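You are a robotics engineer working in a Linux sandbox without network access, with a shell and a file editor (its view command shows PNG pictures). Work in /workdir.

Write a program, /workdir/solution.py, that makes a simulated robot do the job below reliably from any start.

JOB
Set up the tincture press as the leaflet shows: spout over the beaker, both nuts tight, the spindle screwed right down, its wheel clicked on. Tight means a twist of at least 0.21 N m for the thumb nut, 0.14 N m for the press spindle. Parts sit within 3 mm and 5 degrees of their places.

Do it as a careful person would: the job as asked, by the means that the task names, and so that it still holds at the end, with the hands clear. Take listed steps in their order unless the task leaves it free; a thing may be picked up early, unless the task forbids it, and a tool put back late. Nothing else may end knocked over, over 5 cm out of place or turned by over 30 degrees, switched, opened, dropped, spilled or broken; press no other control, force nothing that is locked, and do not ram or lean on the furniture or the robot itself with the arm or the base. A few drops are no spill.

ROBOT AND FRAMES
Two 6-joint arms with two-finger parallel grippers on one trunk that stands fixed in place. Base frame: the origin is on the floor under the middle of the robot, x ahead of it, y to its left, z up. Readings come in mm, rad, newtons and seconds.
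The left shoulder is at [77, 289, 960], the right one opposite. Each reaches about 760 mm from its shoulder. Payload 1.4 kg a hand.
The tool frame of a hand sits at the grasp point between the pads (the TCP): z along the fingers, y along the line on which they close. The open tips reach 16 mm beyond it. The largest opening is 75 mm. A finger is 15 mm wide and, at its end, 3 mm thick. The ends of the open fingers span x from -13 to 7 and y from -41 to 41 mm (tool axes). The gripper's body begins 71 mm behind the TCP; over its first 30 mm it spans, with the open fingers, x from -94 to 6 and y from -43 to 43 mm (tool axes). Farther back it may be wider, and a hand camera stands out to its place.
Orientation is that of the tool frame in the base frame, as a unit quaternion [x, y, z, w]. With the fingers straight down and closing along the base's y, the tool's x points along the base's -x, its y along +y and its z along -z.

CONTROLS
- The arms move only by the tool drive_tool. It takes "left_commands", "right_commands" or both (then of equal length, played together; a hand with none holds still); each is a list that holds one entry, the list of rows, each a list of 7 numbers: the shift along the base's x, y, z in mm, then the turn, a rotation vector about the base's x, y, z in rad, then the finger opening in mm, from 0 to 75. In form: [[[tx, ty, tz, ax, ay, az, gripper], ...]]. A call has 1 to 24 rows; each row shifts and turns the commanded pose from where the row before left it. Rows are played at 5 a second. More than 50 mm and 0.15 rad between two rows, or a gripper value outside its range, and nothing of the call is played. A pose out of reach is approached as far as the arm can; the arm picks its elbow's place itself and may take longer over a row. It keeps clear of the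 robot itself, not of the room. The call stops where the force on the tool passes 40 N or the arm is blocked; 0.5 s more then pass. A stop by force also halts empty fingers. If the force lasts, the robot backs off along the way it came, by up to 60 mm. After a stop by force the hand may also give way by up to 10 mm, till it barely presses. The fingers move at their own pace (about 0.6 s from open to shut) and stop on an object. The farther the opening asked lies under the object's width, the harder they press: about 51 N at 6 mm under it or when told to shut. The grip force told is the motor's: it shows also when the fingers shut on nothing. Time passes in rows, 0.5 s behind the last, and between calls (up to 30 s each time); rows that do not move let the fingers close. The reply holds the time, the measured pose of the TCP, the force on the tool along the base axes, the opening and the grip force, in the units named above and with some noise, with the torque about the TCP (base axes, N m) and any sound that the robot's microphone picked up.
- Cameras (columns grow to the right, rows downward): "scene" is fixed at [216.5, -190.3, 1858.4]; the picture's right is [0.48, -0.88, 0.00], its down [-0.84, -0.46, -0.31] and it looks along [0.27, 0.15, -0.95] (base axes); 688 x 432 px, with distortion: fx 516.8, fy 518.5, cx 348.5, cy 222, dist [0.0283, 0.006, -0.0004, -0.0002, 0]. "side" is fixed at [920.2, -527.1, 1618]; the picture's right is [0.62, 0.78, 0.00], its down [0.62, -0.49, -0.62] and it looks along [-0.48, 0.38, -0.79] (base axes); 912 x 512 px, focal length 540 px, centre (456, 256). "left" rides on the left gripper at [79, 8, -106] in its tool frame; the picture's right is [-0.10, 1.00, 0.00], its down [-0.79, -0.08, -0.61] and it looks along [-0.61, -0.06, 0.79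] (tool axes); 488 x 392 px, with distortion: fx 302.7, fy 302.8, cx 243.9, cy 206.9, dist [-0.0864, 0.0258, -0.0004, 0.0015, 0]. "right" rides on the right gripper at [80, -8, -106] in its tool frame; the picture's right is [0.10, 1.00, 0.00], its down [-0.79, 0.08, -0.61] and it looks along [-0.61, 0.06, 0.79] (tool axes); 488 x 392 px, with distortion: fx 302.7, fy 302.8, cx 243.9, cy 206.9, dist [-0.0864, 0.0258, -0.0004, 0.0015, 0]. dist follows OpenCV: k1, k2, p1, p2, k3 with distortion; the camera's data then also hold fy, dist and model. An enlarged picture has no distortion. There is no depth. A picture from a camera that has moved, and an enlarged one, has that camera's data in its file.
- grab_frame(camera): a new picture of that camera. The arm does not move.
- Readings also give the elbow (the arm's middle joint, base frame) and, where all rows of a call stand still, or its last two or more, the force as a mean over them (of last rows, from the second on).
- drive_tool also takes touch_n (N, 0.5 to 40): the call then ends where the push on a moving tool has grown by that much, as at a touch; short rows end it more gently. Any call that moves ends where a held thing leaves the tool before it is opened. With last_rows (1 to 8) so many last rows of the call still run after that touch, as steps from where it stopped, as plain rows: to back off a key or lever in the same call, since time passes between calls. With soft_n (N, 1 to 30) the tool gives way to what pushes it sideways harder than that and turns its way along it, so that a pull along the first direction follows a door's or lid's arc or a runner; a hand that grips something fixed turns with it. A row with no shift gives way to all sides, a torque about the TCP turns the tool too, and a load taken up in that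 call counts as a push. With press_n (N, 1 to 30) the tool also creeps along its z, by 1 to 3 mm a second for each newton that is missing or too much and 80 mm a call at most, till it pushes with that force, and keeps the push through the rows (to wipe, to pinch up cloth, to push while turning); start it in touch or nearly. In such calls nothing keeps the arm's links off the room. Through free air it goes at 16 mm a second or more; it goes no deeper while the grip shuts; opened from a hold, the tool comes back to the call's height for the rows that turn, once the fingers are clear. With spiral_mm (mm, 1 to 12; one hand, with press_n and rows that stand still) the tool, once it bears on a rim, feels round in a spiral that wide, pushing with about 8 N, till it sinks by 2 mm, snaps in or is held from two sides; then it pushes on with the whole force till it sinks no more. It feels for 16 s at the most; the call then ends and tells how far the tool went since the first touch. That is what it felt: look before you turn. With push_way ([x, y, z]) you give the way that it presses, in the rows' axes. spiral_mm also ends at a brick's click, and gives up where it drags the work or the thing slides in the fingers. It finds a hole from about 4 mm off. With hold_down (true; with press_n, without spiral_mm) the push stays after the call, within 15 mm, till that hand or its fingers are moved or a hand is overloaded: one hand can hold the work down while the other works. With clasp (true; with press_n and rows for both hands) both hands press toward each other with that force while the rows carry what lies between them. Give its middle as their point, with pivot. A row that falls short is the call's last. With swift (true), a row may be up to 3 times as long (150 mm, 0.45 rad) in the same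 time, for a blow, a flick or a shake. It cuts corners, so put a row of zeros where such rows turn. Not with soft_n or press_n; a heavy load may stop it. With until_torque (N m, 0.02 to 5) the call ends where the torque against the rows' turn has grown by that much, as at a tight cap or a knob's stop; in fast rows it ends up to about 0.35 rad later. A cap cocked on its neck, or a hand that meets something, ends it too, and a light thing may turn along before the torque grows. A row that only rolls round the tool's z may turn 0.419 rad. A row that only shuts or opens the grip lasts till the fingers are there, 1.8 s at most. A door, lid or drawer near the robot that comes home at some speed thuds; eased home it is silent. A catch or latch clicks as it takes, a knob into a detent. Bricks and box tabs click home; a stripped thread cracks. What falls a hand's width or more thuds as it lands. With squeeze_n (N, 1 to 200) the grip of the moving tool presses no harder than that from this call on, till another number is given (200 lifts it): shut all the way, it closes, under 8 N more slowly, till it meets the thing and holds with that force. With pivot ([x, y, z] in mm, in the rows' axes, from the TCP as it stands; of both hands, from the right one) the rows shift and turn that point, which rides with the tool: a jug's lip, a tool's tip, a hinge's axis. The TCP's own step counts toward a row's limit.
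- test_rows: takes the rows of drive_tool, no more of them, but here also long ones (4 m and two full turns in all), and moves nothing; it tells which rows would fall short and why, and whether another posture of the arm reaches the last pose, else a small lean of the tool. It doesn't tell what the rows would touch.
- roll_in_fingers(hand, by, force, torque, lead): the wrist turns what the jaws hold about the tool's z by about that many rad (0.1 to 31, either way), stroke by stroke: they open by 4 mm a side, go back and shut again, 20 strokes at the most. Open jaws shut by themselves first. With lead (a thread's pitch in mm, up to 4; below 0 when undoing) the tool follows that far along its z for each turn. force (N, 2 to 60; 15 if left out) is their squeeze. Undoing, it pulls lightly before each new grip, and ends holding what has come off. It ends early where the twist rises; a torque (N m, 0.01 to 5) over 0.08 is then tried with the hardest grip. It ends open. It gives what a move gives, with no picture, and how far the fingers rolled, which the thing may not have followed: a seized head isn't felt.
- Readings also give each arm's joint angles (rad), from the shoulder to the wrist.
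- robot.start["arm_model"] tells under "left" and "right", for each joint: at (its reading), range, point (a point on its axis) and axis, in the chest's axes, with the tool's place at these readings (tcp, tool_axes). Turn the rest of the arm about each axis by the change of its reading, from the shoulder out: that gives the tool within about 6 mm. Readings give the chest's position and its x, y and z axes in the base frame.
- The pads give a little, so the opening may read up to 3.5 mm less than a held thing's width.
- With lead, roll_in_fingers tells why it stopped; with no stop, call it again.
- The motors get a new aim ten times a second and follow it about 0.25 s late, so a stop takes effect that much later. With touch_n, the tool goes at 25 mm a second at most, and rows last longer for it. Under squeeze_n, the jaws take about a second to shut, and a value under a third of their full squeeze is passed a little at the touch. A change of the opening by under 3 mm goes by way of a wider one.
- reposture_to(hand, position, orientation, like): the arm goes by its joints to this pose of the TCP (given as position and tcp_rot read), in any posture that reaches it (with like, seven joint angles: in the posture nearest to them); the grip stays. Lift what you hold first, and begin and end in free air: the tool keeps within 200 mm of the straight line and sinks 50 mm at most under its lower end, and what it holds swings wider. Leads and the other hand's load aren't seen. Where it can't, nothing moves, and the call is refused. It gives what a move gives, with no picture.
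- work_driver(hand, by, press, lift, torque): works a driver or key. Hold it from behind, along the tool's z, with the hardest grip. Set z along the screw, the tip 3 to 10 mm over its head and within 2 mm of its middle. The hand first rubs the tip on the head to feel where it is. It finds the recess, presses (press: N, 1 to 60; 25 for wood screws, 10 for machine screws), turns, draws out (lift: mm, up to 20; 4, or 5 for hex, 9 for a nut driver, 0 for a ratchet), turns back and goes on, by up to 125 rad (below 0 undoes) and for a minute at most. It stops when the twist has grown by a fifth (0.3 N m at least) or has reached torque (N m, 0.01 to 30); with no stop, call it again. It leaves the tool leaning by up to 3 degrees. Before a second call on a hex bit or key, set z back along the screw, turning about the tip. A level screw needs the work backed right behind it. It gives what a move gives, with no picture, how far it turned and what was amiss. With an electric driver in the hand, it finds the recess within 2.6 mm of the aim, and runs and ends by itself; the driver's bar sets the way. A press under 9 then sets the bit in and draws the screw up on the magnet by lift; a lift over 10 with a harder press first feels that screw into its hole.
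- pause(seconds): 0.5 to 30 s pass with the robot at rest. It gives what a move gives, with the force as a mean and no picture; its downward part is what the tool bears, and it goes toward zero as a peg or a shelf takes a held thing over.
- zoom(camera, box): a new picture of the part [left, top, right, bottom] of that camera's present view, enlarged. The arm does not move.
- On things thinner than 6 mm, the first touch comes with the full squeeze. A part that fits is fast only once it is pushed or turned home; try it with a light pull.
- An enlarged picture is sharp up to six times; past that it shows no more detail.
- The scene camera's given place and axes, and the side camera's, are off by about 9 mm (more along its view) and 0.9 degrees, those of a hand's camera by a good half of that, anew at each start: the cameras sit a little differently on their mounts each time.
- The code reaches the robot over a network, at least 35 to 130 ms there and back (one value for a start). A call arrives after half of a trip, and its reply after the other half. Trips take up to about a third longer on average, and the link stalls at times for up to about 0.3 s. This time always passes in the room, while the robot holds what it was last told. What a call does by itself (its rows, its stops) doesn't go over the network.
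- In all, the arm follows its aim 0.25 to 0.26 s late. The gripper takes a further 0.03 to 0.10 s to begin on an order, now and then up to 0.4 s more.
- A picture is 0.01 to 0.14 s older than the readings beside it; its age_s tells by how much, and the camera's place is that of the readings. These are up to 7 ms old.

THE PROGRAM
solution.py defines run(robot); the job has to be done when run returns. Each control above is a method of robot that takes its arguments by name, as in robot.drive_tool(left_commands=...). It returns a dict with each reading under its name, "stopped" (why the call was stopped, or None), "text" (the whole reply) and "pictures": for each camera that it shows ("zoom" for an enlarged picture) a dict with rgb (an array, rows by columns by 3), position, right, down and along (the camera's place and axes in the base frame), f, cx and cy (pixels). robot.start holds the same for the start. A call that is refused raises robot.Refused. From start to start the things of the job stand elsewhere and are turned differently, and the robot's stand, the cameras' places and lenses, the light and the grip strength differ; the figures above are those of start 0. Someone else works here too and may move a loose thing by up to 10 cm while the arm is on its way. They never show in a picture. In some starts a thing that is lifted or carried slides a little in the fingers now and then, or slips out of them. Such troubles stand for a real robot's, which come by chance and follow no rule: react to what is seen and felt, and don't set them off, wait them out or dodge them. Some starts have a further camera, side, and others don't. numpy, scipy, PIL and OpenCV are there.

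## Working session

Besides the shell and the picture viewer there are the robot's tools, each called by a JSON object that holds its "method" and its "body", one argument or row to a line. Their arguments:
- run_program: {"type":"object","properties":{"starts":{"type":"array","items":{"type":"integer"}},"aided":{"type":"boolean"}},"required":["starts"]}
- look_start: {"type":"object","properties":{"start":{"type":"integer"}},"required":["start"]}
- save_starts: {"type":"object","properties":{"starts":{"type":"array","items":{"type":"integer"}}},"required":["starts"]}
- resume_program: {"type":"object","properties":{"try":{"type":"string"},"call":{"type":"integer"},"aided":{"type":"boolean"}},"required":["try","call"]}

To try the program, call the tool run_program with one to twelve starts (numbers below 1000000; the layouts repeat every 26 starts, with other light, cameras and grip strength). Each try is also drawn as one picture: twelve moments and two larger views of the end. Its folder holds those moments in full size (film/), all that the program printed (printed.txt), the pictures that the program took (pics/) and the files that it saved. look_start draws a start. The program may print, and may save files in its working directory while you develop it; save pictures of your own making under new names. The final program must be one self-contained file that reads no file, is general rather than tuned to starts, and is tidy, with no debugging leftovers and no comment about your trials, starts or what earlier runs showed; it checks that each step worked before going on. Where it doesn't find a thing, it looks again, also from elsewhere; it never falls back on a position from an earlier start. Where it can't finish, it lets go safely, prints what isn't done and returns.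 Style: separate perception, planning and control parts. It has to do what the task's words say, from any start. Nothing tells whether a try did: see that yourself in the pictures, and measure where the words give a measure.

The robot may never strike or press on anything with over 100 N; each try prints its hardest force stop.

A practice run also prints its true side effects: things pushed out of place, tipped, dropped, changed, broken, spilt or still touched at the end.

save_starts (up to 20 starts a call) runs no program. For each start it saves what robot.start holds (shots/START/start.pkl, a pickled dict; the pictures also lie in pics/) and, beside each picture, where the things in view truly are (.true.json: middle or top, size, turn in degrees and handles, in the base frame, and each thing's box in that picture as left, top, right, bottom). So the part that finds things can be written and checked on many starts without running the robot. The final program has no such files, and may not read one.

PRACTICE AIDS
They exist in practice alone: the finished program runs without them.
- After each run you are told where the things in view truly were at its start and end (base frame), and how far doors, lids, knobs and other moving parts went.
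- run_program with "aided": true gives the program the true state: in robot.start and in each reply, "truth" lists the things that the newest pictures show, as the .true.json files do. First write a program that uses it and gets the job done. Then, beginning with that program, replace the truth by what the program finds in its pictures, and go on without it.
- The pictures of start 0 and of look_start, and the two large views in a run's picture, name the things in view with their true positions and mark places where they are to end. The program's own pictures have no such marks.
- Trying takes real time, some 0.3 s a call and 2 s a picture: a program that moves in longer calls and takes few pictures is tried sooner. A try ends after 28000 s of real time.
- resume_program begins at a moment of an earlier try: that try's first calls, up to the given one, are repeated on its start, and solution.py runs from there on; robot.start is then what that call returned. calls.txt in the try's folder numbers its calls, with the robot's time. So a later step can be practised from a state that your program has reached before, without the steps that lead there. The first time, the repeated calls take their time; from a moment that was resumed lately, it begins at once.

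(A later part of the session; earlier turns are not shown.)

```bash
cd /workdir; wc -l src/*.py; cat src/00_head.py src/10_geom.py
```

```text
    29 src/00_head.py
   398 src/10_geom.py
   293 src/20_vision.py
   205 src/30_survey.py
   153 src/40_kin.py
   560 src/50_plan.py
   276 src/60_arm.py
   282 src/70_room.py
   364 src/80_skills.py
   206 src/90_job.py
  2766 total
"""Sets up the tincture press with two arms.

Geometry    rigid motions and the shapes of the parts and of the hand
Perception  finds the parts and measures their poses by fitting their outlines to pictures
Planning    arm model, clearance, choice of grasps, paths and the place for the base
Control     arm motions, the single skills and the job

Lengths are in mm, angles in rad; a pose is a 4 x 4 matrix in the base frame.
"""
import heapq
import itertools
from collections import Counter
from contextlib import suppress
from functools import cache, cached_property, partial

import cv2
import numpy as np
from scipy.optimize import least_squares
from scipy.spatial.transform import Rotation


class Setback(Exception):
    """A step did not work out; it may be tried again."""


class Blocked(Setback):
    """An arm was stopped by what it met."""


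# ======================================================================================
# Geometry
# ======================================================================================

TABLE = 740.0
BOARD_TOP = TABLE + 8.0
UP = np.array([0.0, 0.0, 1.0])
norm, inverse = np.linalg.norm, np.linalg.inv


def shift(x=0.0, y=0.0, z=0.0):
    """Translation; the arguments may be arrays."""
    x, y, z = np.broadcast_arrays(x, y, z)
    pose = np.zeros(x.shape + (4, 4)) + np.eye(4)
    pose[..., 0, 3], pose[..., 1, 3], pose[..., 2, 3] = x, y, z
    return pose


def spin(axis, angle):
    """Rotation about 'x', 'y' or 'z'; the angle may be an array."""
    i, j = {'x': (1, 2), 'y': (2, 0), 'z': (0, 1)}[axis]
    pose = np.zeros(np.shape(angle) + (4, 4)) + np.eye(4)
    pose[..., i, i] = pose[..., j, j] = np.cos(angle)
    pose[..., j, i] = np.sin(angle)
    pose[..., i, j] = -np.sin(angle)
    return pose


def yaws(count, whole=2 * np.pi):
    return spin('z', np.arange(count) * whole / count)


def motion(vector):
    """Pose from a rotation vector and a shift."""
    pose = shift(*vector[3:])
    pose[:3, :3] = Rotation.from_rotvec(vector[:3]).as_matrix()
    return pose


def as_vector(pose):
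    return np.concatenate([Rotation.from_matrix(pose[..., :3, :3]).as_rotvec(), pose[..., :3, 3]], -1)


def apply(pose, points):
    """Points (n, 3) under one pose or under an array of poses."""
    return np.asarray(points, float) @ np.swapaxes(pose[..., :3, :3], -1, -2) + pose[..., None, :3, 3]


def box_corners(low, high):
    return np.array(list(itertools.product(*zip(low, high))), float)


def place(pose, point=(0.0, 0.0, 0.0)):
    return pose[..., :3, :3] @ np.asarray(point, float) + pose[..., :3, 3]


def heading(pose):
    return np.arctan2(pose[..., 1, 0], pose[..., 0, 0])


def lean(pose):
    """Angle between the z axis of a pose and the vertical."""
    return np.arccos(np.clip(pose[..., 2, 2], -1, 1))


def wrap(angle):
    return (angle + np.pi) % (2 * np.pi) - np.pi


def turned_about(point, rotation_vector):
    return shift(*point) @ motion(np.r_[rotation_vector, 0, 0, 0]) @ shift(*-np.asarray(point))


def between(first, last, count):
    """Poses on the straight way from first (left out) to last."""
    step = as_vector(inverse(first) @ last)
    return np.array([first @ motion(step * k / count) for k in range(1, count + 1)])


def lathe(*profile, at=(0.0, 0.0)):
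    """A turned body, given by the corners (radius, height) of its section, anticlockwise."""
    return np.array(profile, float), np.array(at, float)


def ring(x, y, radius, z, step):
    """Points on a level circle, and its directions there."""
    a = np.linspace(0, 2 * np.pi, max(10, int(2 * np.pi * radius / step)), endpoint=False)
    return np.c_[x + radius * np.cos(a), y + radius * np.sin(a), z + 0 * a], np.c_[-np.sin(a), np.cos(a), 0 * a]


class Shape:
    """A rigid body of turned pieces, boxes and further edges (wires), with its origin in the middle of its foot."""

    def __init__(self, lathes=(), boxes=(), wires=()):
        self.boxes = np.array(boxes, float).reshape(-1, 2, 3)
        self.lines = [pair for wire in wires for pair in zip(np.array(wire, float), np.array(wire[1:], float))]
        for box, k, i, j in itertools.product(self.boxes, range(3), range(2), range(2)):
            line = box.copy()
            line[:, k - 1], line[:, k - 2] = box[i, k - 1], box[j, k - 2]
            self.lines.append(line)
        circles, self.bends, flanks, tubes = [], [], [], []
        for profile, at in lathes:
            pairs = list(zip(profile, np.roll(profile, -1, 0)))
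            normals = [np.array([b[1] - a[1], a[0] - b[0]]) / norm(b - a) for a, b in pairs]
            for (r, z), before, after in zip(profile, np.roll(normals, 1, 0), normals):
                if r > 0 and before @ after > 0.9:
                    self.bends.append(((*at, r, z), np.array([before, after])))
                elif r > 0:
                    circles.append((*at, r, z))
            flanks += [(*at, *a, *b) for a, b in pairs if b[1] > a[1] and min(a[0], b[0]) > 0]
            levels = np.unique(profile[:, 1])
            for low, high in zip(levels, levels[1:]):
                walls = [(a, b) for a, b in pairs if min(a[1], b[1]) <= low and max(a[1], b[1]) >= high]
                slices = 1 + int(max(abs(a[0] - b[0]) for a, b in walls) / 3)
                cuts = np.linspace(low, high, slices + 1)
                for z0, z1 in zip(cuts, cuts[1:]):
                    radii = np.sort([[a[0] + (b[0] - a[0]) * (z - a[1]) / (b[1] - a[1]) for a, b in walls]
                                     for z in (z0, z1)])
                    inner, outer = radii[:, 0].max(), radii[:, -1].min()
                    tubes.append((*at, min(inner, outer - 0.7), outer, z0, z1))
        self.circles, self.flanks = np.reshape(circles, (-1, 4)), np.reshape(flanks, (-1, 6))
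        self.tubes = np.reshape(tubes, (-1, 6))
        self.samples = {}
        points = np.vstack([self.creases(3.0)[0]] + [ring(*circle, 3.0)[0] for circle, _ in self.bends])
        self.skin = points
        self.middle = (points.min(0) + points.max(0)) / 2
        self.radius = norm(points - self.middle, axis=1).max()
        self.height = points[:, 2].max()
        self.spread = norm(points[:, :2], axis=1).max()
        self.symmetric = not self.lines and not self.circles[:, :2].any()
        self.looks = yaws(1)

    def creases(self, step):
        """Points on the sharp edges, and the directions of the edges there."""
        if step not in self.samples:
            rings = [ring(*circle, step) for circle in self.circles]
            points, tangents = [entry[0] for entry in rings], [entry[1] for entry in rings]
            for first, last in self.lines:
                count = max(1, int(norm(last - first) / step))
                points.append(first + (np.arange(count)[:, None] + 0.5) / count * (last - first))
                tangents.append(np.tile((last - first) / norm(last - first), (count, 1)))
            self.samples[step] = np.vstack(points), np.vstack(tangents)
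        return self.samples[step]

    def outline(self, eye, step):
        """The creases together with the silhouettes of the turned pieces as seen from eye."""
        points, tangents = ([part] for part in self.creases(step))
        for circle, normals in self.bends:
            round_points, along = ring(*circle, step)
            view = eye - round_points
            facing = np.c_[(view * np.cross(along, UP)).sum(1), view[:, 2]] @ normals.T
            points.append(round_points[facing.prod(1) < 0])
            tangents.append(along[facing.prod(1) < 0])
        for x, y, r0, z0, r1, z1 in self.flanks:
            cosine = (r0 + (r1 - r0) * (eye[2] - z0) / (z1 - z0)) / (np.hypot(eye[0] - x, eye[1] - y) + 1e-9)
            count = int(np.hypot(r1 - r0, z1 - z0) / step)
            if abs(cosine) < 1 and count:
                for a in np.arctan2(eye[1] - y, eye[0] - x) + np.arccos(cosine) * np.array([1, -1]):
                    out = np.array([np.cos(a), np.sin(a), 0])
                    way = (r1 - r0) * out + (z1 - z0) * UP
                    points.append([x, y, z0] + r0 * out + (np.arange(count)[:, None] + 0.5) / count * way)
                    tangents.append(np.tile(way / norm(way), (count, 1)))
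        return np.vstack(points), np.vstack(tangents)

    def hides(self, points, eye, skin=0.15):
        """Which of the points have a piece of the body between them and the eye."""
        ray = (eye - points)[:, None] + 1e-9
        start = points[:, None]
        hidden = np.zeros(len(points), bool)
        if len(self.tubes):
            inner, outer, low, high = self.tubes[:, 2:].T
            ends = np.stack([(low + skin - start[..., 2]), (high - skin - start[..., 2])]) / ray[..., 2]
            near, far = np.maximum(ends.min(0), 0), np.minimum(ends.max(0), 1)
            off = start[..., :2] - self.tubes[:, :2]
            a, b, c = (ray[..., :2] ** 2).sum(-1), (off * ray[..., :2]).sum(-1), (off ** 2).sum(-1)
            least, first, last = (c + t * (2 * b + t * a) for t in (np.clip(-b / a, near, far), near, far))
            beyond_bore = (inner == 0) | (np.maximum(first, last) > (inner + skin) ** 2)
            hidden |= ((near < far) & (least < (outer - skin) ** 2) & beyond_bore).any(1)
        if len(self.boxes):
            ends = np.stack([self.boxes[:, 0] + skin - start, self.boxes[:, 1] - skin - start]) / ray
            hidden |= (np.maximum(ends.min(0).max(-1), 0) < np.minimum(ends.max(0).min(-1), 1)).any(1)
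        return hidden

    def distance(self, points):
        """Signed distance of the points from the body."""
        least = np.full(len(points), np.inf)
        for x, y, inner, outer, low, high in self.tubes:
            r = np.hypot(points[:, 0] - x, points[:, 1] - y)
            across = np.maximum(r - outer, inner - r) if inner else r - outer
            along = np.maximum(points[:, 2] - high, low - points[:, 2])
            outside = np.hypot(np.maximum(across, 0), np.maximum(along, 0))
            least = np.minimum(least, outside + np.minimum(np.maximum(across, along), 0))
        for low, high in self.boxes:
            gap = np.maximum(points - high, low - points)
            least = np.minimum(least, norm(np.maximum(gap, 0), axis=1) + np.minimum(gap.max(1), 0))
        return least


class Star(Shape):
    """A turned body whose rims, each (radius of the tips, radius of the notches, height), have so many tips.

    It is handled like a round one; looks holds the turns about its axis in which it looks different.
    """

    def __init__(self, profile, rims, tips):
        super().__init__([lathe(*profile)])
        turns = yaws(2 * tips)
        corners = [[place(turn, (rim[k % 2], 0, rim[2])) for k, turn in enumerate(turns)] for rim in rims]
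        self.lines = [(wire[k - 1], wire[k]) for wire in corners for k in range(len(wire))]
        self.lines += [(low[k], high[k]) for low, high in zip(corners, corners[1:]) for k in range(0, len(low), 2)]
        self.circles = self.circles[self.circles[:, 2] < min(rim[1] for rim in rims) - 2]
        self.flanks, self.samples, self.looks = self.flanks[:1], {}, yaws(5, 2 * np.pi / tips)


class Easel(Shape):
    """A sheet that leans back over a foot plate; the room under it counts as filled."""

    def __init__(self, width, depth, height, top):
        x, y = width / 2, depth / 2
        super().__init__(wires=[[(-x, -y, 3), (x, -y, 3), (x, top, height), (-x, top, height), (-x, -y, 3)]])
        self.hull = Shape(boxes=[((-x, -y, 0), (x, y, height))])
        self.foot, self.normal = np.array([0, -y, 5]), np.array([0, -height, top + y]) / np.hypot(height, top + y)
        self.middle, self.radius = self.hull.middle, self.hull.radius

    def distance(self, points):
        return np.maximum(self.hull.distance(points), (points - self.foot) @ self.normal)


POST_X, POST_Y, POST_TOP, SHOULDER = 66.3, 31.3, 189.0, 103.8
RING_Y, PLATE, BEAKER_SEAT, PAN_SEAT = -39.3, 11.8, 14.0, 70.0
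POST = (0, PLATE), (9, PLATE), (9, SHOULDER), (4.9, SHOULDER), (4.9, POST_TOP), (0, POST_TOP)
BAR_SEAT, BAR_TOP, BUSH_TOP = 161.8, 15.8, 21.0
WHEEL_TIPS = 14

SHAPES = {
    'base': Shape([lathe(*POST, at=(POST_X, POST_Y)), lathe(*POST, at=(-POST_X, POST_Y)),
                   lathe((0, PLATE), (30, PLATE), (21.9, 23), (21.9, 60.5), (30, 69.3), (30, 74.9), (24.9, 74.9),
                         (24.9, PAN_SEAT), (0, PAN_SEAT), at=(0, POST_Y)),
                   lathe((23.3, PLATE), (26.9, PLATE), (26.9, 17.5), (23.3, 17.5), at=(0, RING_Y))],
                  [((-88, -69, 0), (88, 69, PLATE))]),
    'beaker': Shape([lathe((0, 0), (22, 0), (22, 42), (19.4, 42), (19.4, 3.6), (0, 3.6))]),
    'strainer': Shape([lathe((0, 0), (13, 0), (16, 6), (16, 14.6), (23.5, 14.6), (23.5, 23), (22.15, 23),
                             (22.15, 16), (14.7, 16), (14.7, 7), (9.5, 1.5), (0, 1.5))]),
    'pan': Shape([lathe((0, 0), (24, 0), (24, 5.5), (42, 5.5), (42, 23), (40.5, 23), (40.5, 10), (0, 10))]
                 + [lathe((0, 10), (3.1, 10), (3.1, 13), (1.5, 17.2), (0, 17.2), at=corner)
                    for corner in itertools.product((-23.5, 23.5), repeat=2)],
                 [((7, -66.6, 7), (9.3, -41, 22.2)), ((-9.3, -66.6, 7), (-7, -41, 22.2))]),
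    'basket': Shape([lathe((26.7, 0), (29, 0), (29, 56), (26.7, 56))]),
    'pouch': Shape([lathe((0, 0), (17, 0), (22.1, 2.4), (24.1, 8.5), (24.1, 35.5), (22.1, 41.6), (17, 44), (0, 44))]),
    'ram': Shape([lathe((0, 0), (25.5, 0), (25.5, 12.6), (10.8, 12.6), (10.8, 34), (0, 34))]),
    'sleeve': Shape([lathe((6.2, 0), (9.9, 0), (9.9, 58), (6.2, 58))]),
    'bar': Shape([lathe((8.6, BAR_TOP), (13, BAR_TOP), (13, BUSH_TOP), (8.6, BUSH_TOP))]
                 + [lathe((5.7, 0), (5.71, 0), (5.7, BAR_TOP), at=(x, 0)) for x in (-POST_X, POST_X)],
                 [((-82, -15, 0), (82, 15, BAR_TOP))]),
    'nut': Shape([lathe((5.2, 0), (9, 0), (9, 4), (14.8, 4), (14.8, 16), (5.2, 16))]),
    'spindle': Shape([lathe((0, 0), (6.5, 0), (6.5, 44.7), (13.7, 44.7), (13.7, 56.8), (5.9, 56.8), (5.9, 67),
                            (0, 67))]),
    'wheel': Star([(0, 0), (12, 0), (12, 13.5), (26.6, 13.5), (26.6, 21.4), (23.9, 24), (0, 24)],
                  [(28.5, 26.6, 13.5), (28.5, 26.6, 21.4), (25.6, 23.9, 24)], WHEEL_TIPS),
    'board': Shape(boxes=[((-125, -160, 0), (125, 160, 8))]),
    'leaflet': Easel(420, 193, 265, 56),
    'ring': Shape([lathe((16.6, 0), (24, 0), (24, 17), (16.6, 17))]),
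    'block': Shape([lathe((7.6, 23.9), (7.61, 23.9), (7.6, 24))], [((-20, -20, 0), (20, 20, 24))]),
    'pin': Shape([lathe((0, 0), (4.5, 0), (4.5, 14), (0, 14))]),
    'trunk': Shape([lathe((0, 860), (35, 860), (35, 1800), (0, 1800), at=(-60, 0))],
                   [((-100, -415, 790), (162, 415, 858))]),
    'finger': Shape(wires=[[(5.8, 0, 15.1), (5.8, 2.7, 15.1), (5.8, 5.2, 1.1), (6, 7.4, -12), (6.2, 12.6, -24.9),
                            (6, 18.6, -38.9)],
                           [(-5.1, 0, 15.1), (-12.8, 0, 7.1), (-23.2, 0.3, -4.9), (-38, 1.4, -20.9), (-49, 2, -35)]]),
}


class Thing:
    """A body in the room, as far as it is known."""

    def __init__(self, kind, pose):
        self.kind, self.pose = kind, pose

    @property
    def shape(self):
        return SHAPES[self.kind]

    @property
    def middle(self):
        return place(self.pose, self.shape.middle)

    @property
    def looks(self):
        """The thing in those turns about its axis that only its outline tells apart."""
        return [Thing(self.kind, self.pose @ turn) for turn in self.shape.looks]


# The leans, in degrees, in which a part can rest on a level face.
RESTS = {'beaker': (0, 90, 180), 'strainer': (0, 47, 180), 'pan': (0, 180), 'basket': (0, 90), 'pouch': (0, 90),
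         'ram': (0, 124.5, 180), 'sleeve': (0, 90), 'bar': (0,), 'nut': (0, 90, 180), 'spindle': (0, 81),
         'wheel': (0, 38.5, 90, 180)}


REVERSIBLE = 'basket', 'pouch', 'sleeve'


def levelled(part):
    """The part's pose, tipped about its middle into the nearest of its rests."""
    tip = min((np.radians(RESTS[part.kind]) - lean(part.pose)), key=abs)
    axis = np.cross(UP, part.pose[:3, 2]) + 1e-12
    pose = turned_about(part.middle, tip * axis / norm(axis)) @ part.pose
    if part.shape.symmetric and abs(pose[2, 2]) < 0.9:
        pose = pose @ spin('z', np.arctan2(-pose[2, 1], -pose[2, 0]))
    return pose


def upright(part):
    return lean(part.pose) < 0.6


def reversed_part(part):
    """The part turned end for end."""
    return Thing(part.kind, part.pose @ shift(z=part.shape.height) @ spin('y', np.pi))


def resting_poses(kind, angle, turns):
    """Poses, one for each turn about the vertical, of a part that leans by angle on the plane z = 0."""
    poses = turns @ spin('y', angle) @ shift(*-SHAPES[kind].middle)
    return shift(z=-apply(poses[0], SHAPES[kind].skin)[:, 2].min()) @ poses


def ground(points, things):
    """Height of the table, a board or the base's plate under each point."""
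    height = np.full(points.shape[:-1], TABLE)
    for thing in things:
        if thing.kind in ('board', 'base'):
            corner = thing.shape.boxes[0, 1]
            inside = (corner[:2] - abs(apply(inverse(thing.pose), points)[..., :2])).min(-1)
            height = np.maximum(height, TABLE + corner[2] * np.clip(inside / 2 + 0.5, 0, 1))
    return height


def rest(part, things, tipping=True):
    """The pose in which the part comes to rest where it is; over an edge it tips as long as that lowers it."""
    pose = levelled(part)
    points = apply(pose, part.shape.skin) - part.middle
    if not tipping:
        return shift(z=ground(part.middle[None], things)[0] - part.middle[2] - points[:, 2].min()) @ pose
    points = points[points[:, 2] < points[:, 2].min() + 20]
    ways, tips = np.arange(24) * np.pi / 12, np.radians(np.arange(0, 36, 2))
    turns = spin('z', ways)[:, None] @ spin('y', tips) @ spin('z', -ways)[:, None]
    tipped = apply(turns, points) + part.middle
    rises = (ground(tipped, things) - tipped[..., 2]).max(-1)
    falling = np.cumprod(rises < np.minimum.accumulate(rises, 1) + 0.6, 1) > 0
    best = np.unravel_index(np.where(falling, rises + 2 * tips, np.inf).argmin(), rises.shape)
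    return shift(*part.middle + rises[best] * UP) @ turns[best] @ shift(*-part.middle) @ pose


FINGERTIP = 16.0
FINGER_BACK = (-72, -57, -52, -39, -17, 8, 16), (-96, -96, -75, -50, -30, -10, -3)
FINGER_THICKNESS = (-44, -26, -11, 1, 16), (25, 14, 8, 5, 3)


def finger_balls():
    """Balls (x, y, z, radius) that fill the finger on the +y side of the shut hand."""
    balls, z = [], FINGERTIP - 2
    while z > -72:
        r = max(2.0, np.interp(z, *FINGER_THICKNESS) / 2)
        back = np.interp(z, *FINGER_BACK)
        balls += [(x, r, z, r) for x in np.linspace(back + r, 7 - r, 1 + int((7 - back) / (1.7 * r)))]
        z -= 1.7 * r
    return np.array(balls)


FINGER = finger_balls()
PALM = np.array([(x, y, -81, 11) for x in np.linspace(-85, -3, 6) for y in np.linspace(-34, 34, 5)]
                + [(-44, 0, z, 31) for z in (-105, -130)] + [(x, 0, -122, 12) for x in range(-10, 70, 15)]
                + [(85, 0, -120, 26), (-44, 0, -185, 56)], float)


def hand_balls(opening):
    finger = FINGER + [0, opening / 2, 0, 0]
    return np.vstack([finger, finger * [1, -1, 1, 1], PALM])


def ball_corners(centres, radii):
    """Points whose hull holds the balls."""
    ways = np.array([way for way in itertools.product((-1, 0, 1), repeat=3) if any(way)])
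    ways = 1.1 * ways / norm(ways, axis=1, keepdims=True)
    return (np.array(centres)[:, None] + np.reshape(radii, (-1, 1, 1)) * ways).reshape(-1, 3)


def behind_fingers(points, eye, opening):
    """Which of the points a finger hides from the eye, all in tool axes."""
    hidden = np.zeros(len(points), bool)
    for side, depth in itertools.product((-1, 1), (0.3, 3.5, 8, 14)):
        t = (side * (opening / 2 + depth) - points[:, 1]) / (eye[1] - points[:, 1] + 1e-9)
        x, _, z = (points + t[:, None] * (eye - points)).T
        hidden |= ((t > 0) & (t < 1) & (z < FINGERTIP + 2) & (x < 9) & (x > np.interp(z, *FINGER_BACK) - 2)
                   & (depth < np.interp(z, *FINGER_THICKNESS) + 2))
    return hidden
```

```bash
cd /workdir; cat src/40_kin.py src/60_arm.py
```

```text
# ======================================================================================
# Planning: the arm's model and its calibration
# ======================================================================================

JOINT_RANGE = np.array([[-2.583, -1.536, 0.035, -1.536, 0.035, -2.059], [3.019, 2.059, 3.054, 1.536, 3.107, 2.059]])
UPPER_ARM, FOREARM_BACK, FOREARM, WRIST, HAND = 264.0, 60.0, 245.0, 74.0, (44.0, 0.0, 166.3)
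SHOULDER_HEIGHT, WRIST_MOTOR = 960.0, (-70.0, 0.0, 0.0)

# What is calibrated: the joints' offsets, their sag for each N m and their play, the seat of the hand
# and that of the arm (each a turn and a shift), and the lengths of three links.
OFFSET, SAG, PLAY, FLANGE, ROOT, LENGTH = (slice(first, first + 6) for first in range(0, 36, 6))
USUAL_ERROR = np.r_[np.zeros(6), np.array([0, 0.8, 1.5, 6, 5, 0, 2.5, 0, 0, 0, 1, 1]) / 1000, np.zeros(15)]
ERROR_DOUBT = np.r_[0.02, 0.03, 0.03, 0.04, 0.06, 0.06, np.array([0, 1.5, 2, 4, 4, 0, 1, 0, 0, 0, 1, 1]) / 1000,
                    0.004, 0.004, 0, 1.5, 1.5, 2.5, 0.005, 0.012, 0, 5, 3, 2, 1.5, 1.5, 1.5]
FITTED = np.diag(ERROR_DOUBT)[ERROR_DOUBT > 0]


class ArmModel:
    """Kinematics of one arm with a given error, and the place of the camera on its hand."""

    def __init__(self, side, error, mount=None):
        self.side, self.error, self.mount = side, error, mount
        self.sign = 1 if side == 'right' else -1
        self.root = shift(60, -300 * self.sign, SHOULDER_HEIGHT) @ motion(error[ROOT])
        self.flange = spin('x', -self.sign * np.pi / 2) @ shift(*HAND) @ motion(error[FLANGE])
        self.upper_arm, self.forearm, self.wrist = error[LENGTH] + (UPPER_ARM, FOREARM, WRIST)

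    def with_error(self, error):
        return ArmModel(self.side, error, self.mount)

    def links(self, q):
        """Frames at the shoulder, the elbow, the two wrist joints and the tool."""
        q = np.moveaxis(np.asarray(q), -1, 0)
        shoulder = self.root @ spin('z', self.sign * q[0]) @ shift(20) @ spin('y', q[1])
        elbow = shoulder @ shift(z=self.upper_arm) @ spin('y', q[2])
        pitch = elbow @ shift(-FOREARM_BACK, 0, self.forearm) @ spin('y', q[3])
        wrist = pitch @ shift(z=self.wrist) @ spin('x', self.sign * q[4])
        return shoulder, elbow, pitch, wrist, wrist @ spin('y', q[5]) @ self.flange

    def tool(self, q):
        return self.links(q)[-1]

    def jacobian(self, q):
        """The tool's turn and shift, in base axes, for each rad of each joint."""
        tool, others = self.tool(q), self.tool(q + 1e-4 * np.eye(6))
        turns = Rotation.from_matrix(others[:, :3, :3] @ tool[:3, :3].T).as_rotvec()
        return np.c_[turns, place(others) - place(tool)].T / 1e-4

    def joints(self, tool):
        """Joint angles for tool poses; not a number where the arm is too short."""
        local = inverse(self.root) @ tool @ inverse(self.flange)
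        x, y, z = np.moveaxis(local[..., :3, 3], -1, 0)
        azimuth = np.arctan2(y, x)
        local = spin('z', -azimuth) @ local
        roll_axis = local[..., :3, 1] * self.sign
        swing = np.arccos(np.clip(self.sign * roll_axis[..., 1], -1, 1))
        pitch = np.arctan2(roll_axis[..., 0], roll_axis[..., 2]) % (2 * np.pi)
        rest = spin('x', -self.sign * swing) @ spin('y', -pitch) @ local
        roll = np.arctan2(-rest[..., 2, 0], rest[..., 0, 0])
        out, up = np.hypot(x, y) - 20 - self.wrist * np.sin(pitch), z - self.wrist * np.cos(pitch)
        upper, lower = self.upper_arm, np.hypot(FOREARM_BACK, self.forearm)
        cosine = (out ** 2 + up ** 2 - upper ** 2 - lower ** 2) / (2 * upper * lower)
        bend = np.arccos(np.where(abs(cosine) < 1, cosine, np.nan))
        lift = np.arctan2(out, up) - np.arctan2(lower * np.sin(bend), upper + lower * cosine)
        elbow = bend + np.arctan2(FOREARM_BACK, self.forearm)
        return np.stack([self.sign * azimuth, lift, elbow, pitch - lift - elbow, swing, roll], -1)

    def room(self, q):
        """How far true joint angles, and their readings, are from the ranges' ends and from the stretched elbow."""
        read = q - self.error[OFFSET]
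        room = np.minimum(np.minimum(read, q) - JOINT_RANGE[0], JOINT_RANGE[1] - np.maximum(read, q))
        room[..., 2] = np.minimum(room[..., 2], (read[..., 2] - 0.45) / 2)
        room[..., 4] = (room[..., 4] - 0.3) / 2
        return np.nan_to_num(room, nan=-1.0).min(-1)

    def load(self, q):
        """Rough torque of the arm's weight on each joint, N m."""
        shoulder, elbow, pitch, wrist, tool = self.links(q)
        masses = ((1.2, (place(shoulder) + place(elbow)) / 2), (0.9, (place(elbow) + place(pitch)) / 2),
                  (0.45, place(wrist)), (0.8, place(tool, (-44, 0, -110))))
        axes = shoulder[..., :3, 1], elbow[..., :3, 1], pitch[..., :3, 1], self.sign * wrist[..., :3, 0]
        torque = np.zeros(np.shape(q))
        for k, (frame, axis) in enumerate(zip((shoulder, elbow, pitch, wrist), axes)):
            moment = sum(mass * (where - place(frame)) for mass, where in masses[k:])
            torque[..., k + 1] = (np.cross(moment, -9.81e-3 * UP) * axis).sum(-1)
        return torque

    def bias(self, load, slack):
        """True minus read joint angles; slack (-1 to 1) tells which way each joint last took up its play."""
        return self.error[OFFSET] + self.error[SAG] * load - self.error[PLAY] * slack

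    def balls(self, q):
        """Centres and radii of balls round the wrist and the forearm."""
        frames = self.links(q)
        elbow, pitch, wrist = (place(frame) for frame in frames[1:4])
        centres = [place(frames[3], WRIST_MOTOR), wrist, (wrist + pitch) / 2]
        centres += [pitch + (elbow - pitch) * share for share in (0, 0.25, 0.5, 0.75, 1)]
        return np.stack(centres, -2), np.full(len(centres), 48.0)

    def hulls(self, q, opening):
        """Sets of points whose hulls cover the arm and its hand."""
        shoulder, elbow, pitch, wrist, tool = self.links(q)
        joints = [place(self.root, (0, 0, -100)), *map(place, (shoulder, elbow, pitch, wrist)),
                  place(wrist, WRIST_MOTOR)]
        balls = np.split(hand_balls(opening), [len(FINGER), 2 * len(FINGER)])
        return ([ball_corners(pair, (55, 55)) for pair in zip(joints, joints[1:])]
                + [ball_corners(apply(tool, group[:, :3]), group[:, 3] + 2) for group in balls])


SIGHT_DOUBT = np.array([0.004, 0.004, 0.004, 1.0, 1.0, 1.0])
SIGHT_POINT = shift(0, 0, 70)


def sighting_errors(model, base, read, load, slack, base_in_camera):
    """How far the base, as a camera saw it, lies from its supposed pose, in units of the usual scatter."""
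    seen = model.tool(read + model.bias(load, slack)) @ model.mount @ base_in_camera
    return as_vector(inverse(base @ SIGHT_POINT) @ seen @ SIGHT_POINT) / SIGHT_DOUBT


def on_table(x, y, yaw):
    return shift(x, y, TABLE) @ spin('z', yaw)


def calibrate(models, sightings, stands):
    """Fits the arms' errors and the base's stands to all sightings of the base.

    A sighting is (side, number of the stand, read joints, load, slack, base in camera); stands holds the
    first guess (x, y, yaw) of each place where the base stood. Returns the new models and stands.
    """
    count = len(FITTED)
    guess, stand_doubt = np.array(stands), np.array([25.0, 25.0, 0.1])
    columns = {side: [np.array(column) for column in zip(*[s[1:] for s in sightings if s[0] == side])]
               for side in models}

    def unpack(x):
        errors = USUAL_ERROR + x[:2 * count].reshape(2, count) @ FITTED
        return ({side: models[side].with_error(error) for side, error in zip(models, errors)},
                guess + x[2 * count:].reshape(-1, 3) * stand_doubt)

    def residuals(x):
        trials, places = unpack(x)
        rows = [x]
        for side, model in trials.items():
            if columns[side]:
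                stand, *seen = columns[side]
                off = sighting_errors(model, on_table(*places[stand].T), *seen).ravel()
                rows.append(off / (1 + (off / 2) ** 2) ** 0.25)
        return np.concatenate(rows)

    start = [np.linalg.pinv(FITTED.T) @ (model.error - USUAL_ERROR) for model in models.values()]
    return unpack(least_squares(residuals, np.r_[np.ravel(start), np.zeros(guess.size)], method='lm', ftol=1e-3).x)


# ======================================================================================
# Control: the arms and the cameras
# ======================================================================================

FRICTION_LAG = np.array([4.5, 13, 8, 6.5, 6.5, 5.5]) / 1000
STICK_SLIP = np.array([2, 2.5, 3.5, 3.5, 2.5, 2]) / 1000
STIFFNESS = np.array([200.0, 200.0, 200.0, 10.0, 10.0, 10.0])
WEIGHTS = {'beaker': 0.65, 'strainer': 0.2, 'pan': 0.9, 'basket': 2.0, 'pouch': 0.5, 'ram': 0.4, 'sleeve': 0.65,
           'bar': 2.0, 'nut': 0.4, 'spindle': 1.4, 'wheel': 0.6}
ROWS_A_CALL = 24
MISHAPS = 'out of reach', 'leant on something'


class Rig:
    """The robot with its two arms; every reply's readings are passed on to them."""

    def __init__(self, robot):
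        self.robot = robot
        self.arms = {side: Arm(self, side, robot.start) for side in ('left', 'right')}

    def call(self, name, **arguments):
        try:
            reply = getattr(self.robot, name)(**arguments)
        except self.robot.Refused as refusal:
            raise Setback(f'{name} was refused: {refusal}') from None
        D.call(name, arguments, reply) #DBG
        for arm in self.arms.values():
            if f'{arm.side}_position' in reply:
                arm.note(reply)
        return reply

    def lens(self, camera, pose):
        """A camera's whole view from a pose, good for its geometry only."""
        data = self.robot.start['pictures'][camera]
        return Picture(data['rgb'], data['f'], (data['cx'], data['cy']), pose)

    def zoom(self, camera, pixel, magnification):
        """An enlarged picture round a pixel of the camera's whole view."""
        size = np.array(self.robot.start['pictures'][camera]['rgb'].shape[1::-1])
        half = size / 2 / np.clip(magnification, 1, 6)
        middle = np.clip(pixel, half, size - half)
        box = [int(round(v)) for v in (*(middle - half), *(middle + half))]
        return self.call('zoom', camera=camera, box=box)['pictures']['zoom']


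class Arm:
    """Moves one arm to true poses, making up for its calibrated errors and for the friction in its joints.

    load is the part that the hand holds, posed in tool axes, and grip the way in which it is held.
    """

    def __init__(self, rig, side, start):
        self.rig, self.side = rig, side
        self.nominal = ArmModel(side, 0 * USUAL_ERROR)
        self.model = ArmModel(side, USUAL_ERROR)
        self.read, self.slack, self.sounds = None, np.zeros(6), []
        self.note(start)
        self.aim, self.aim_known = self.read.copy(), False
        self.opening = 75.0
        self.load = self.grip = None
        self.model.mount = inverse(self.nominal.tool(self.read)) @ given_camera_pose(start['pictures'][side])

    def note(self, reply):
        read = np.array(reply[f'{self.side}_joint angles'], float)[[0, 1, 3, 4, 5, 6]]
        slope = self.nominal.jacobian(read)[3:]
        read += slope.T @ np.linalg.solve(slope @ slope.T + 150 ** 2 * np.eye(3),
                                          reply[f'{self.side}_position'] - place(self.nominal.tool(read)))
        if self.read is not None:
            self.slack = np.clip(self.slack + (read - self.read) / np.maximum(self.model.error[PLAY], 1e-3), -1, 1)
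        self.read = read
        self.torques = self.model.load(read + self.model.error[OFFSET])
        self.width = reply[f'{self.side}_gripper_width']
        self.force = np.array(reply[f'{self.side}_contact_force'])
        self.moment = np.array(reply[f'{self.side}_moment'])

    @property
    def q(self):
        return self.read + self.model.bias(self.torques, self.slack)

    @property
    def tool(self):
        return self.model.tool(self.q)

    @property
    def held(self):
        """The load, posed in the base frame."""
        return Thing(self.load.kind, self.tool @ self.load.pose)

    def steps(self, waypoints, pace):
        """True joint angles for each row: pace mm a row at most, easing in and out."""
        corners = np.vstack([self.q, waypoints])
        marks = np.r_[0, np.cumsum(sweep(corners[1:], corners[:-1]))]
        rows = []
        for a, b, start, stop in zip(corners, corners[1:], marks, marks[1:]):
            fine = self.model.tool(a + (b - a) * np.linspace(0, 1, 5)[:, None])
            change = as_vector(inverse(fine[:-1]) @ fine[1:])
            size = 4 * max(norm(change[:, 3:], axis=1).max(), 325 * norm(change[:, :3], axis=1).max(), 1e-3)
            done = 0.0
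            while done < 1:
                here = start + done * (stop - start)
                left = marks[-1] - here
                done = min(1.0, done + min(pace, 12 + here, 4 + 0.55 * left) / size)
                rows.append(a + (b - a) * done)
        return np.array(rows)

    def follow(self, waypoints, pace=40.0):
        self.run(self.steps(waypoints, pace))

    def run(self, postures, **options):
        """Goes through true joint angles, a row for each, leading each moving joint by what friction holds it back."""
        way, mark, aims = np.zeros(6), self.q, []
        for q in postures:
            moving = abs(q - mark) > 0.002
            way, mark = np.where(moving, np.sign(q - mark), way), np.where(moving, q, mark)
            read = q - self.model.bias(self.model.load(q), np.where(way != 0, way, self.slack))
            aims.append(np.where(way != 0, read + FRICTION_LAG * way, self.read))
        return self.command(aims, **options)

    def retrace(self, postures):
        """Goes back a little along the postures that it was going through."""
        here = sweep(postures, self.q).argmin()
        with suppress(Blocked):
            self.follow(postures[max(here - 3, 0):here + 1][::-1], 15.0)

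    def reset_aim(self):
        """Makes the motors aim at where the arm is: after a stop or a press their aim is not known."""
        self.aim, self.aim_known = self.read.copy(), False
        tool = self.nominal.tool(self.aim)
        with suppress(Setback):
            reply = self.rig.call('reposture_to', hand=self.side, position=place(tool).tolist(),
                                  orientation=Rotation.from_matrix(tool[:3, :3]).as_quat().tolist(),
                                  like=np.insert(self.aim, 2, 0.0).tolist())
            self.aim_known = not reply['stopped']
        D.p('reset aim', self.aim_known, (self.read - self.aim) * 1e3) #DBG

    def droop(self, q):
        """How far the weight of the load bends the joints."""
        if self.load is None:
            return np.zeros(6)
        heights = place(self.nominal.tool(q + 1e-3 * np.eye(7, 6)), self.load.middle)[:, 2]
        return WEIGHTS[self.load.kind] * (heights[6] - heights[:6]) / STIFFNESS

    def command(self, aims, **options):
        """Sends the motors' aims. Returns False if a torque that was asked for ended the motion early."""
        if not np.isfinite(aims).all():
            raise Setback(f'the {self.side} arm does not reach')
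        aims = np.clip([aim - self.droop(aim) for aim in aims], JOINT_RANGE[0] + 0.004, JOINT_RANGE[1] - 0.004)
        tools = self.nominal.tool(np.array([self.aim, *aims]))
        turns = Rotation.from_matrix(tools[1:, :3, :3] @ np.swapaxes(tools[:-1, :3, :3], 1, 2)).as_rotvec()
        rows = np.c_[np.diff(tools[:, :3, 3], axis=0), turns, np.full(len(turns), self.opening)]
        sizes = np.maximum(norm(rows[:, :3], axis=1) / 49.9, norm(turns, axis=1) / 0.1499)
        parts = np.ceil(sizes / (3 if options.get('swift') else 1) + 1e-9).astype(int)
        rows[:, :6] /= parts[:, None]
        rows = np.repeat(rows, parts, axis=0)
        for part in np.array_split(rows, np.ceil(len(rows) / ROWS_A_CALL)):
            reply = self.drive(part.tolist(), **options)
            trouble = reply['stopped'] or next((words for words in MISHAPS if words in reply['text']), None)
            if trouble:
                D.p('TROUBLE', D.brief(reply)) #DBG
                self.reset_aim()
                if 'until_torque' in options and 'torque' in trouble:
                    return False
                raise Blocked(f'the {self.side} arm was stopped: {trouble}')
        self.aim = aims[-1]
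        D.track(self) #DBG
        return True

    def drive(self, rows, **options):
        reply = self.rig.call('drive_tool', **{f'{self.side}_commands': [rows]}, **options)
        self.sounds += [line for line in reply['text'].splitlines() if line.startswith('heard')]
        if self.load and 'left the tool' in (reply['stopped'] or ''):
            kind, self.load = self.load.kind, None
            self.reset_aim()
            raise Setback(f'the {kind} has slipped out of the fingers')
        return reply

    def heard(self, word):
        return any(word in sound for sound in self.sounds)

    def reaches(self, goal):
        return self.model.room(self.model.joints(goal[None]))[0] > 0.02

    def line(self, goal):
        """Joint angles along the straight way to a tool pose."""
        change = as_vector(inverse(self.tool) @ goal)
        q = self.model.joints(between(self.tool, goal, 1 + int(max(norm(change[3:]) / 12, norm(change[:3]) / 0.1))))
        if self.model.room(q).min() < 0:
            raise Setback(f'the {self.side} arm does not reach')
        return q

    def move(self, goal, pace=15.0):
        self.follow(self.line(goal), pace)

    def back_off(self):
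        """Draws the hand back from what lies between its fingers."""
        for back in (35 * UP, -40 * self.tool[:3, 2], 22 * UP):
            if self.reaches(shift(*back) @ self.tool):
                return self.move(shift(*back) @ self.tool)

    def wiggle(self, goal, middle, radius, twist):
        """Circles sideways round a pose and twists about the vertical through middle, to help a part in."""
        beat = np.arange(1, ROWS_A_CALL + 1)
        size, angle = abs(np.sin(np.pi * beat / ROWS_A_CALL)) ** 0.7, beat * 2 * np.pi / 7
        twists = shift(*middle) @ spin('z', twist * size * np.sin(beat * 2 * np.pi / 5)) @ shift(*-middle)
        self.run(self.model.joints(shift(radius * size * np.cos(angle), radius * size * np.sin(angle)) @ twists @ goal))

    def press(self, force, **options):
        """Pushes straight down with a force, then eases off."""
        self.drive([[0.0] * 6 + [self.opening]] * 12, press_n=force, push_way=[0, 0, -1], **options)
        D.p('pressed', self.force, D.brief(D.last)) #DBG
        self.reset_aim()

    def error(self, goal, point, q=None):
        """Turn and shift (base axes) from the tool to a pose, taken at a point that rides with the tool."""
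        tool = self.model.tool(self.q if q is None else q)
        turn = Rotation.from_matrix(goal[:3, :3] @ np.swapaxes(tool[..., :3, :3], -1, -2)).as_rotvec()
        return np.concatenate([turn, place(goal, point) - place(tool, point)], -1)

    def fine_step(self, goal, point, weights):
        """Joint steps toward a pose. A joint that moves at all stops a little at random, so few are moved."""
        error = self.error(goal, point) * weights
        slope = (error - self.error(goal, point, self.q + 1e-4 * np.eye(6)) * weights).T / 1e-4
        scatter = (slope ** 2).sum(0)
        best = np.inf, None
        for chosen in map(np.array, itertools.product((False, True), repeat=6)):
            step = np.zeros(6)
            columns = slope[:, chosen]
            step[chosen] = np.linalg.solve(columns.T @ columns + np.diag(0.004 * scatter[chosen]), columns.T @ error)
            cost = ((error - slope @ step) ** 2).sum() + (scatter * chosen * STICK_SLIP ** 2).sum()
            best = min(best, (cost, tuple(step)))
        return np.array(best[1])

    def settle(self, goal, point, weights, within, tries=6):
        """Nudges the tool till its weighted error is small, asking less each time; a joint that sticks is pushed harder."""
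        extra = np.zeros(6)
        for count in range(tries):
            D.p('   settle', self.error(goal, point) * [1e3, 1e3, 1e3, 1, 1, 1], norm(self.error(goal, point) * weights)) #DBG
            step = self.fine_step(goal, point, weights)
            if norm(self.error(goal, point) * weights) < within * (1 + count / 3) or not step.any():
                break
            way, before = np.sign(step), self.read
            extra *= extra * way >= 0
            step += self.model.error[PLAY] * (way - self.slack) * abs(way)
            aim = before + step + FRICTION_LAG * way * np.minimum(0.7 + abs(step) / 0.02, 1) + extra * abs(way)
            self.command(np.linspace(before, aim, 3)[1:])
            extra += 0.0035 * way * ((self.read - before) * way < 0.3 * abs(step))

    def shoulder_step(self, q, point, drop):
        """The step of the shoulder joint alone that lowers a point of the tool by drop."""
        step = np.array([0, 1.0, 0, 0, 0, 0])
        slope = (place(self.model.tool(q), point) - place(self.model.tool(q + 1e-3 * step), point))[2] / 1e-3
        return step * drop / slope

    def sink(self, point, drop):
        """Lowers the tool by the shoulder alone: with the other joints at rest, it strays least."""
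        step = self.shoulder_step(self.q, point, drop)
        first = self.read + FRICTION_LAG * np.sign(step) / 2
        self.command(np.linspace(first, self.read + step + FRICTION_LAG * np.sign(step), 5))

    def relax(self):
        """Takes the push off whatever the hand touches."""
        self.command([self.read])

    def set_fingers(self, opening, **options):
        self.opening = float(np.clip(opening, 0, 75))
        if self.drive([[0.0] * 6 + [self.opening]], **options)['stopped']:
            self.reset_aim()

    def picture(self, point, radius):
        """A picture of the hand's camera that holds a ball round the point."""
        mount = self.model.mount
        whole = self.rig.lens(self.side, self.tool @ mount)
        data = self.rig.zoom(self.side, whole.pixels(point), whole.size[1] / 2 / (radius * whole.scale(point)))
        return Picture(data['rgb'], data['f'], (data['cx'], data['cy']), self.tool @ mount, mount, self.width)
```

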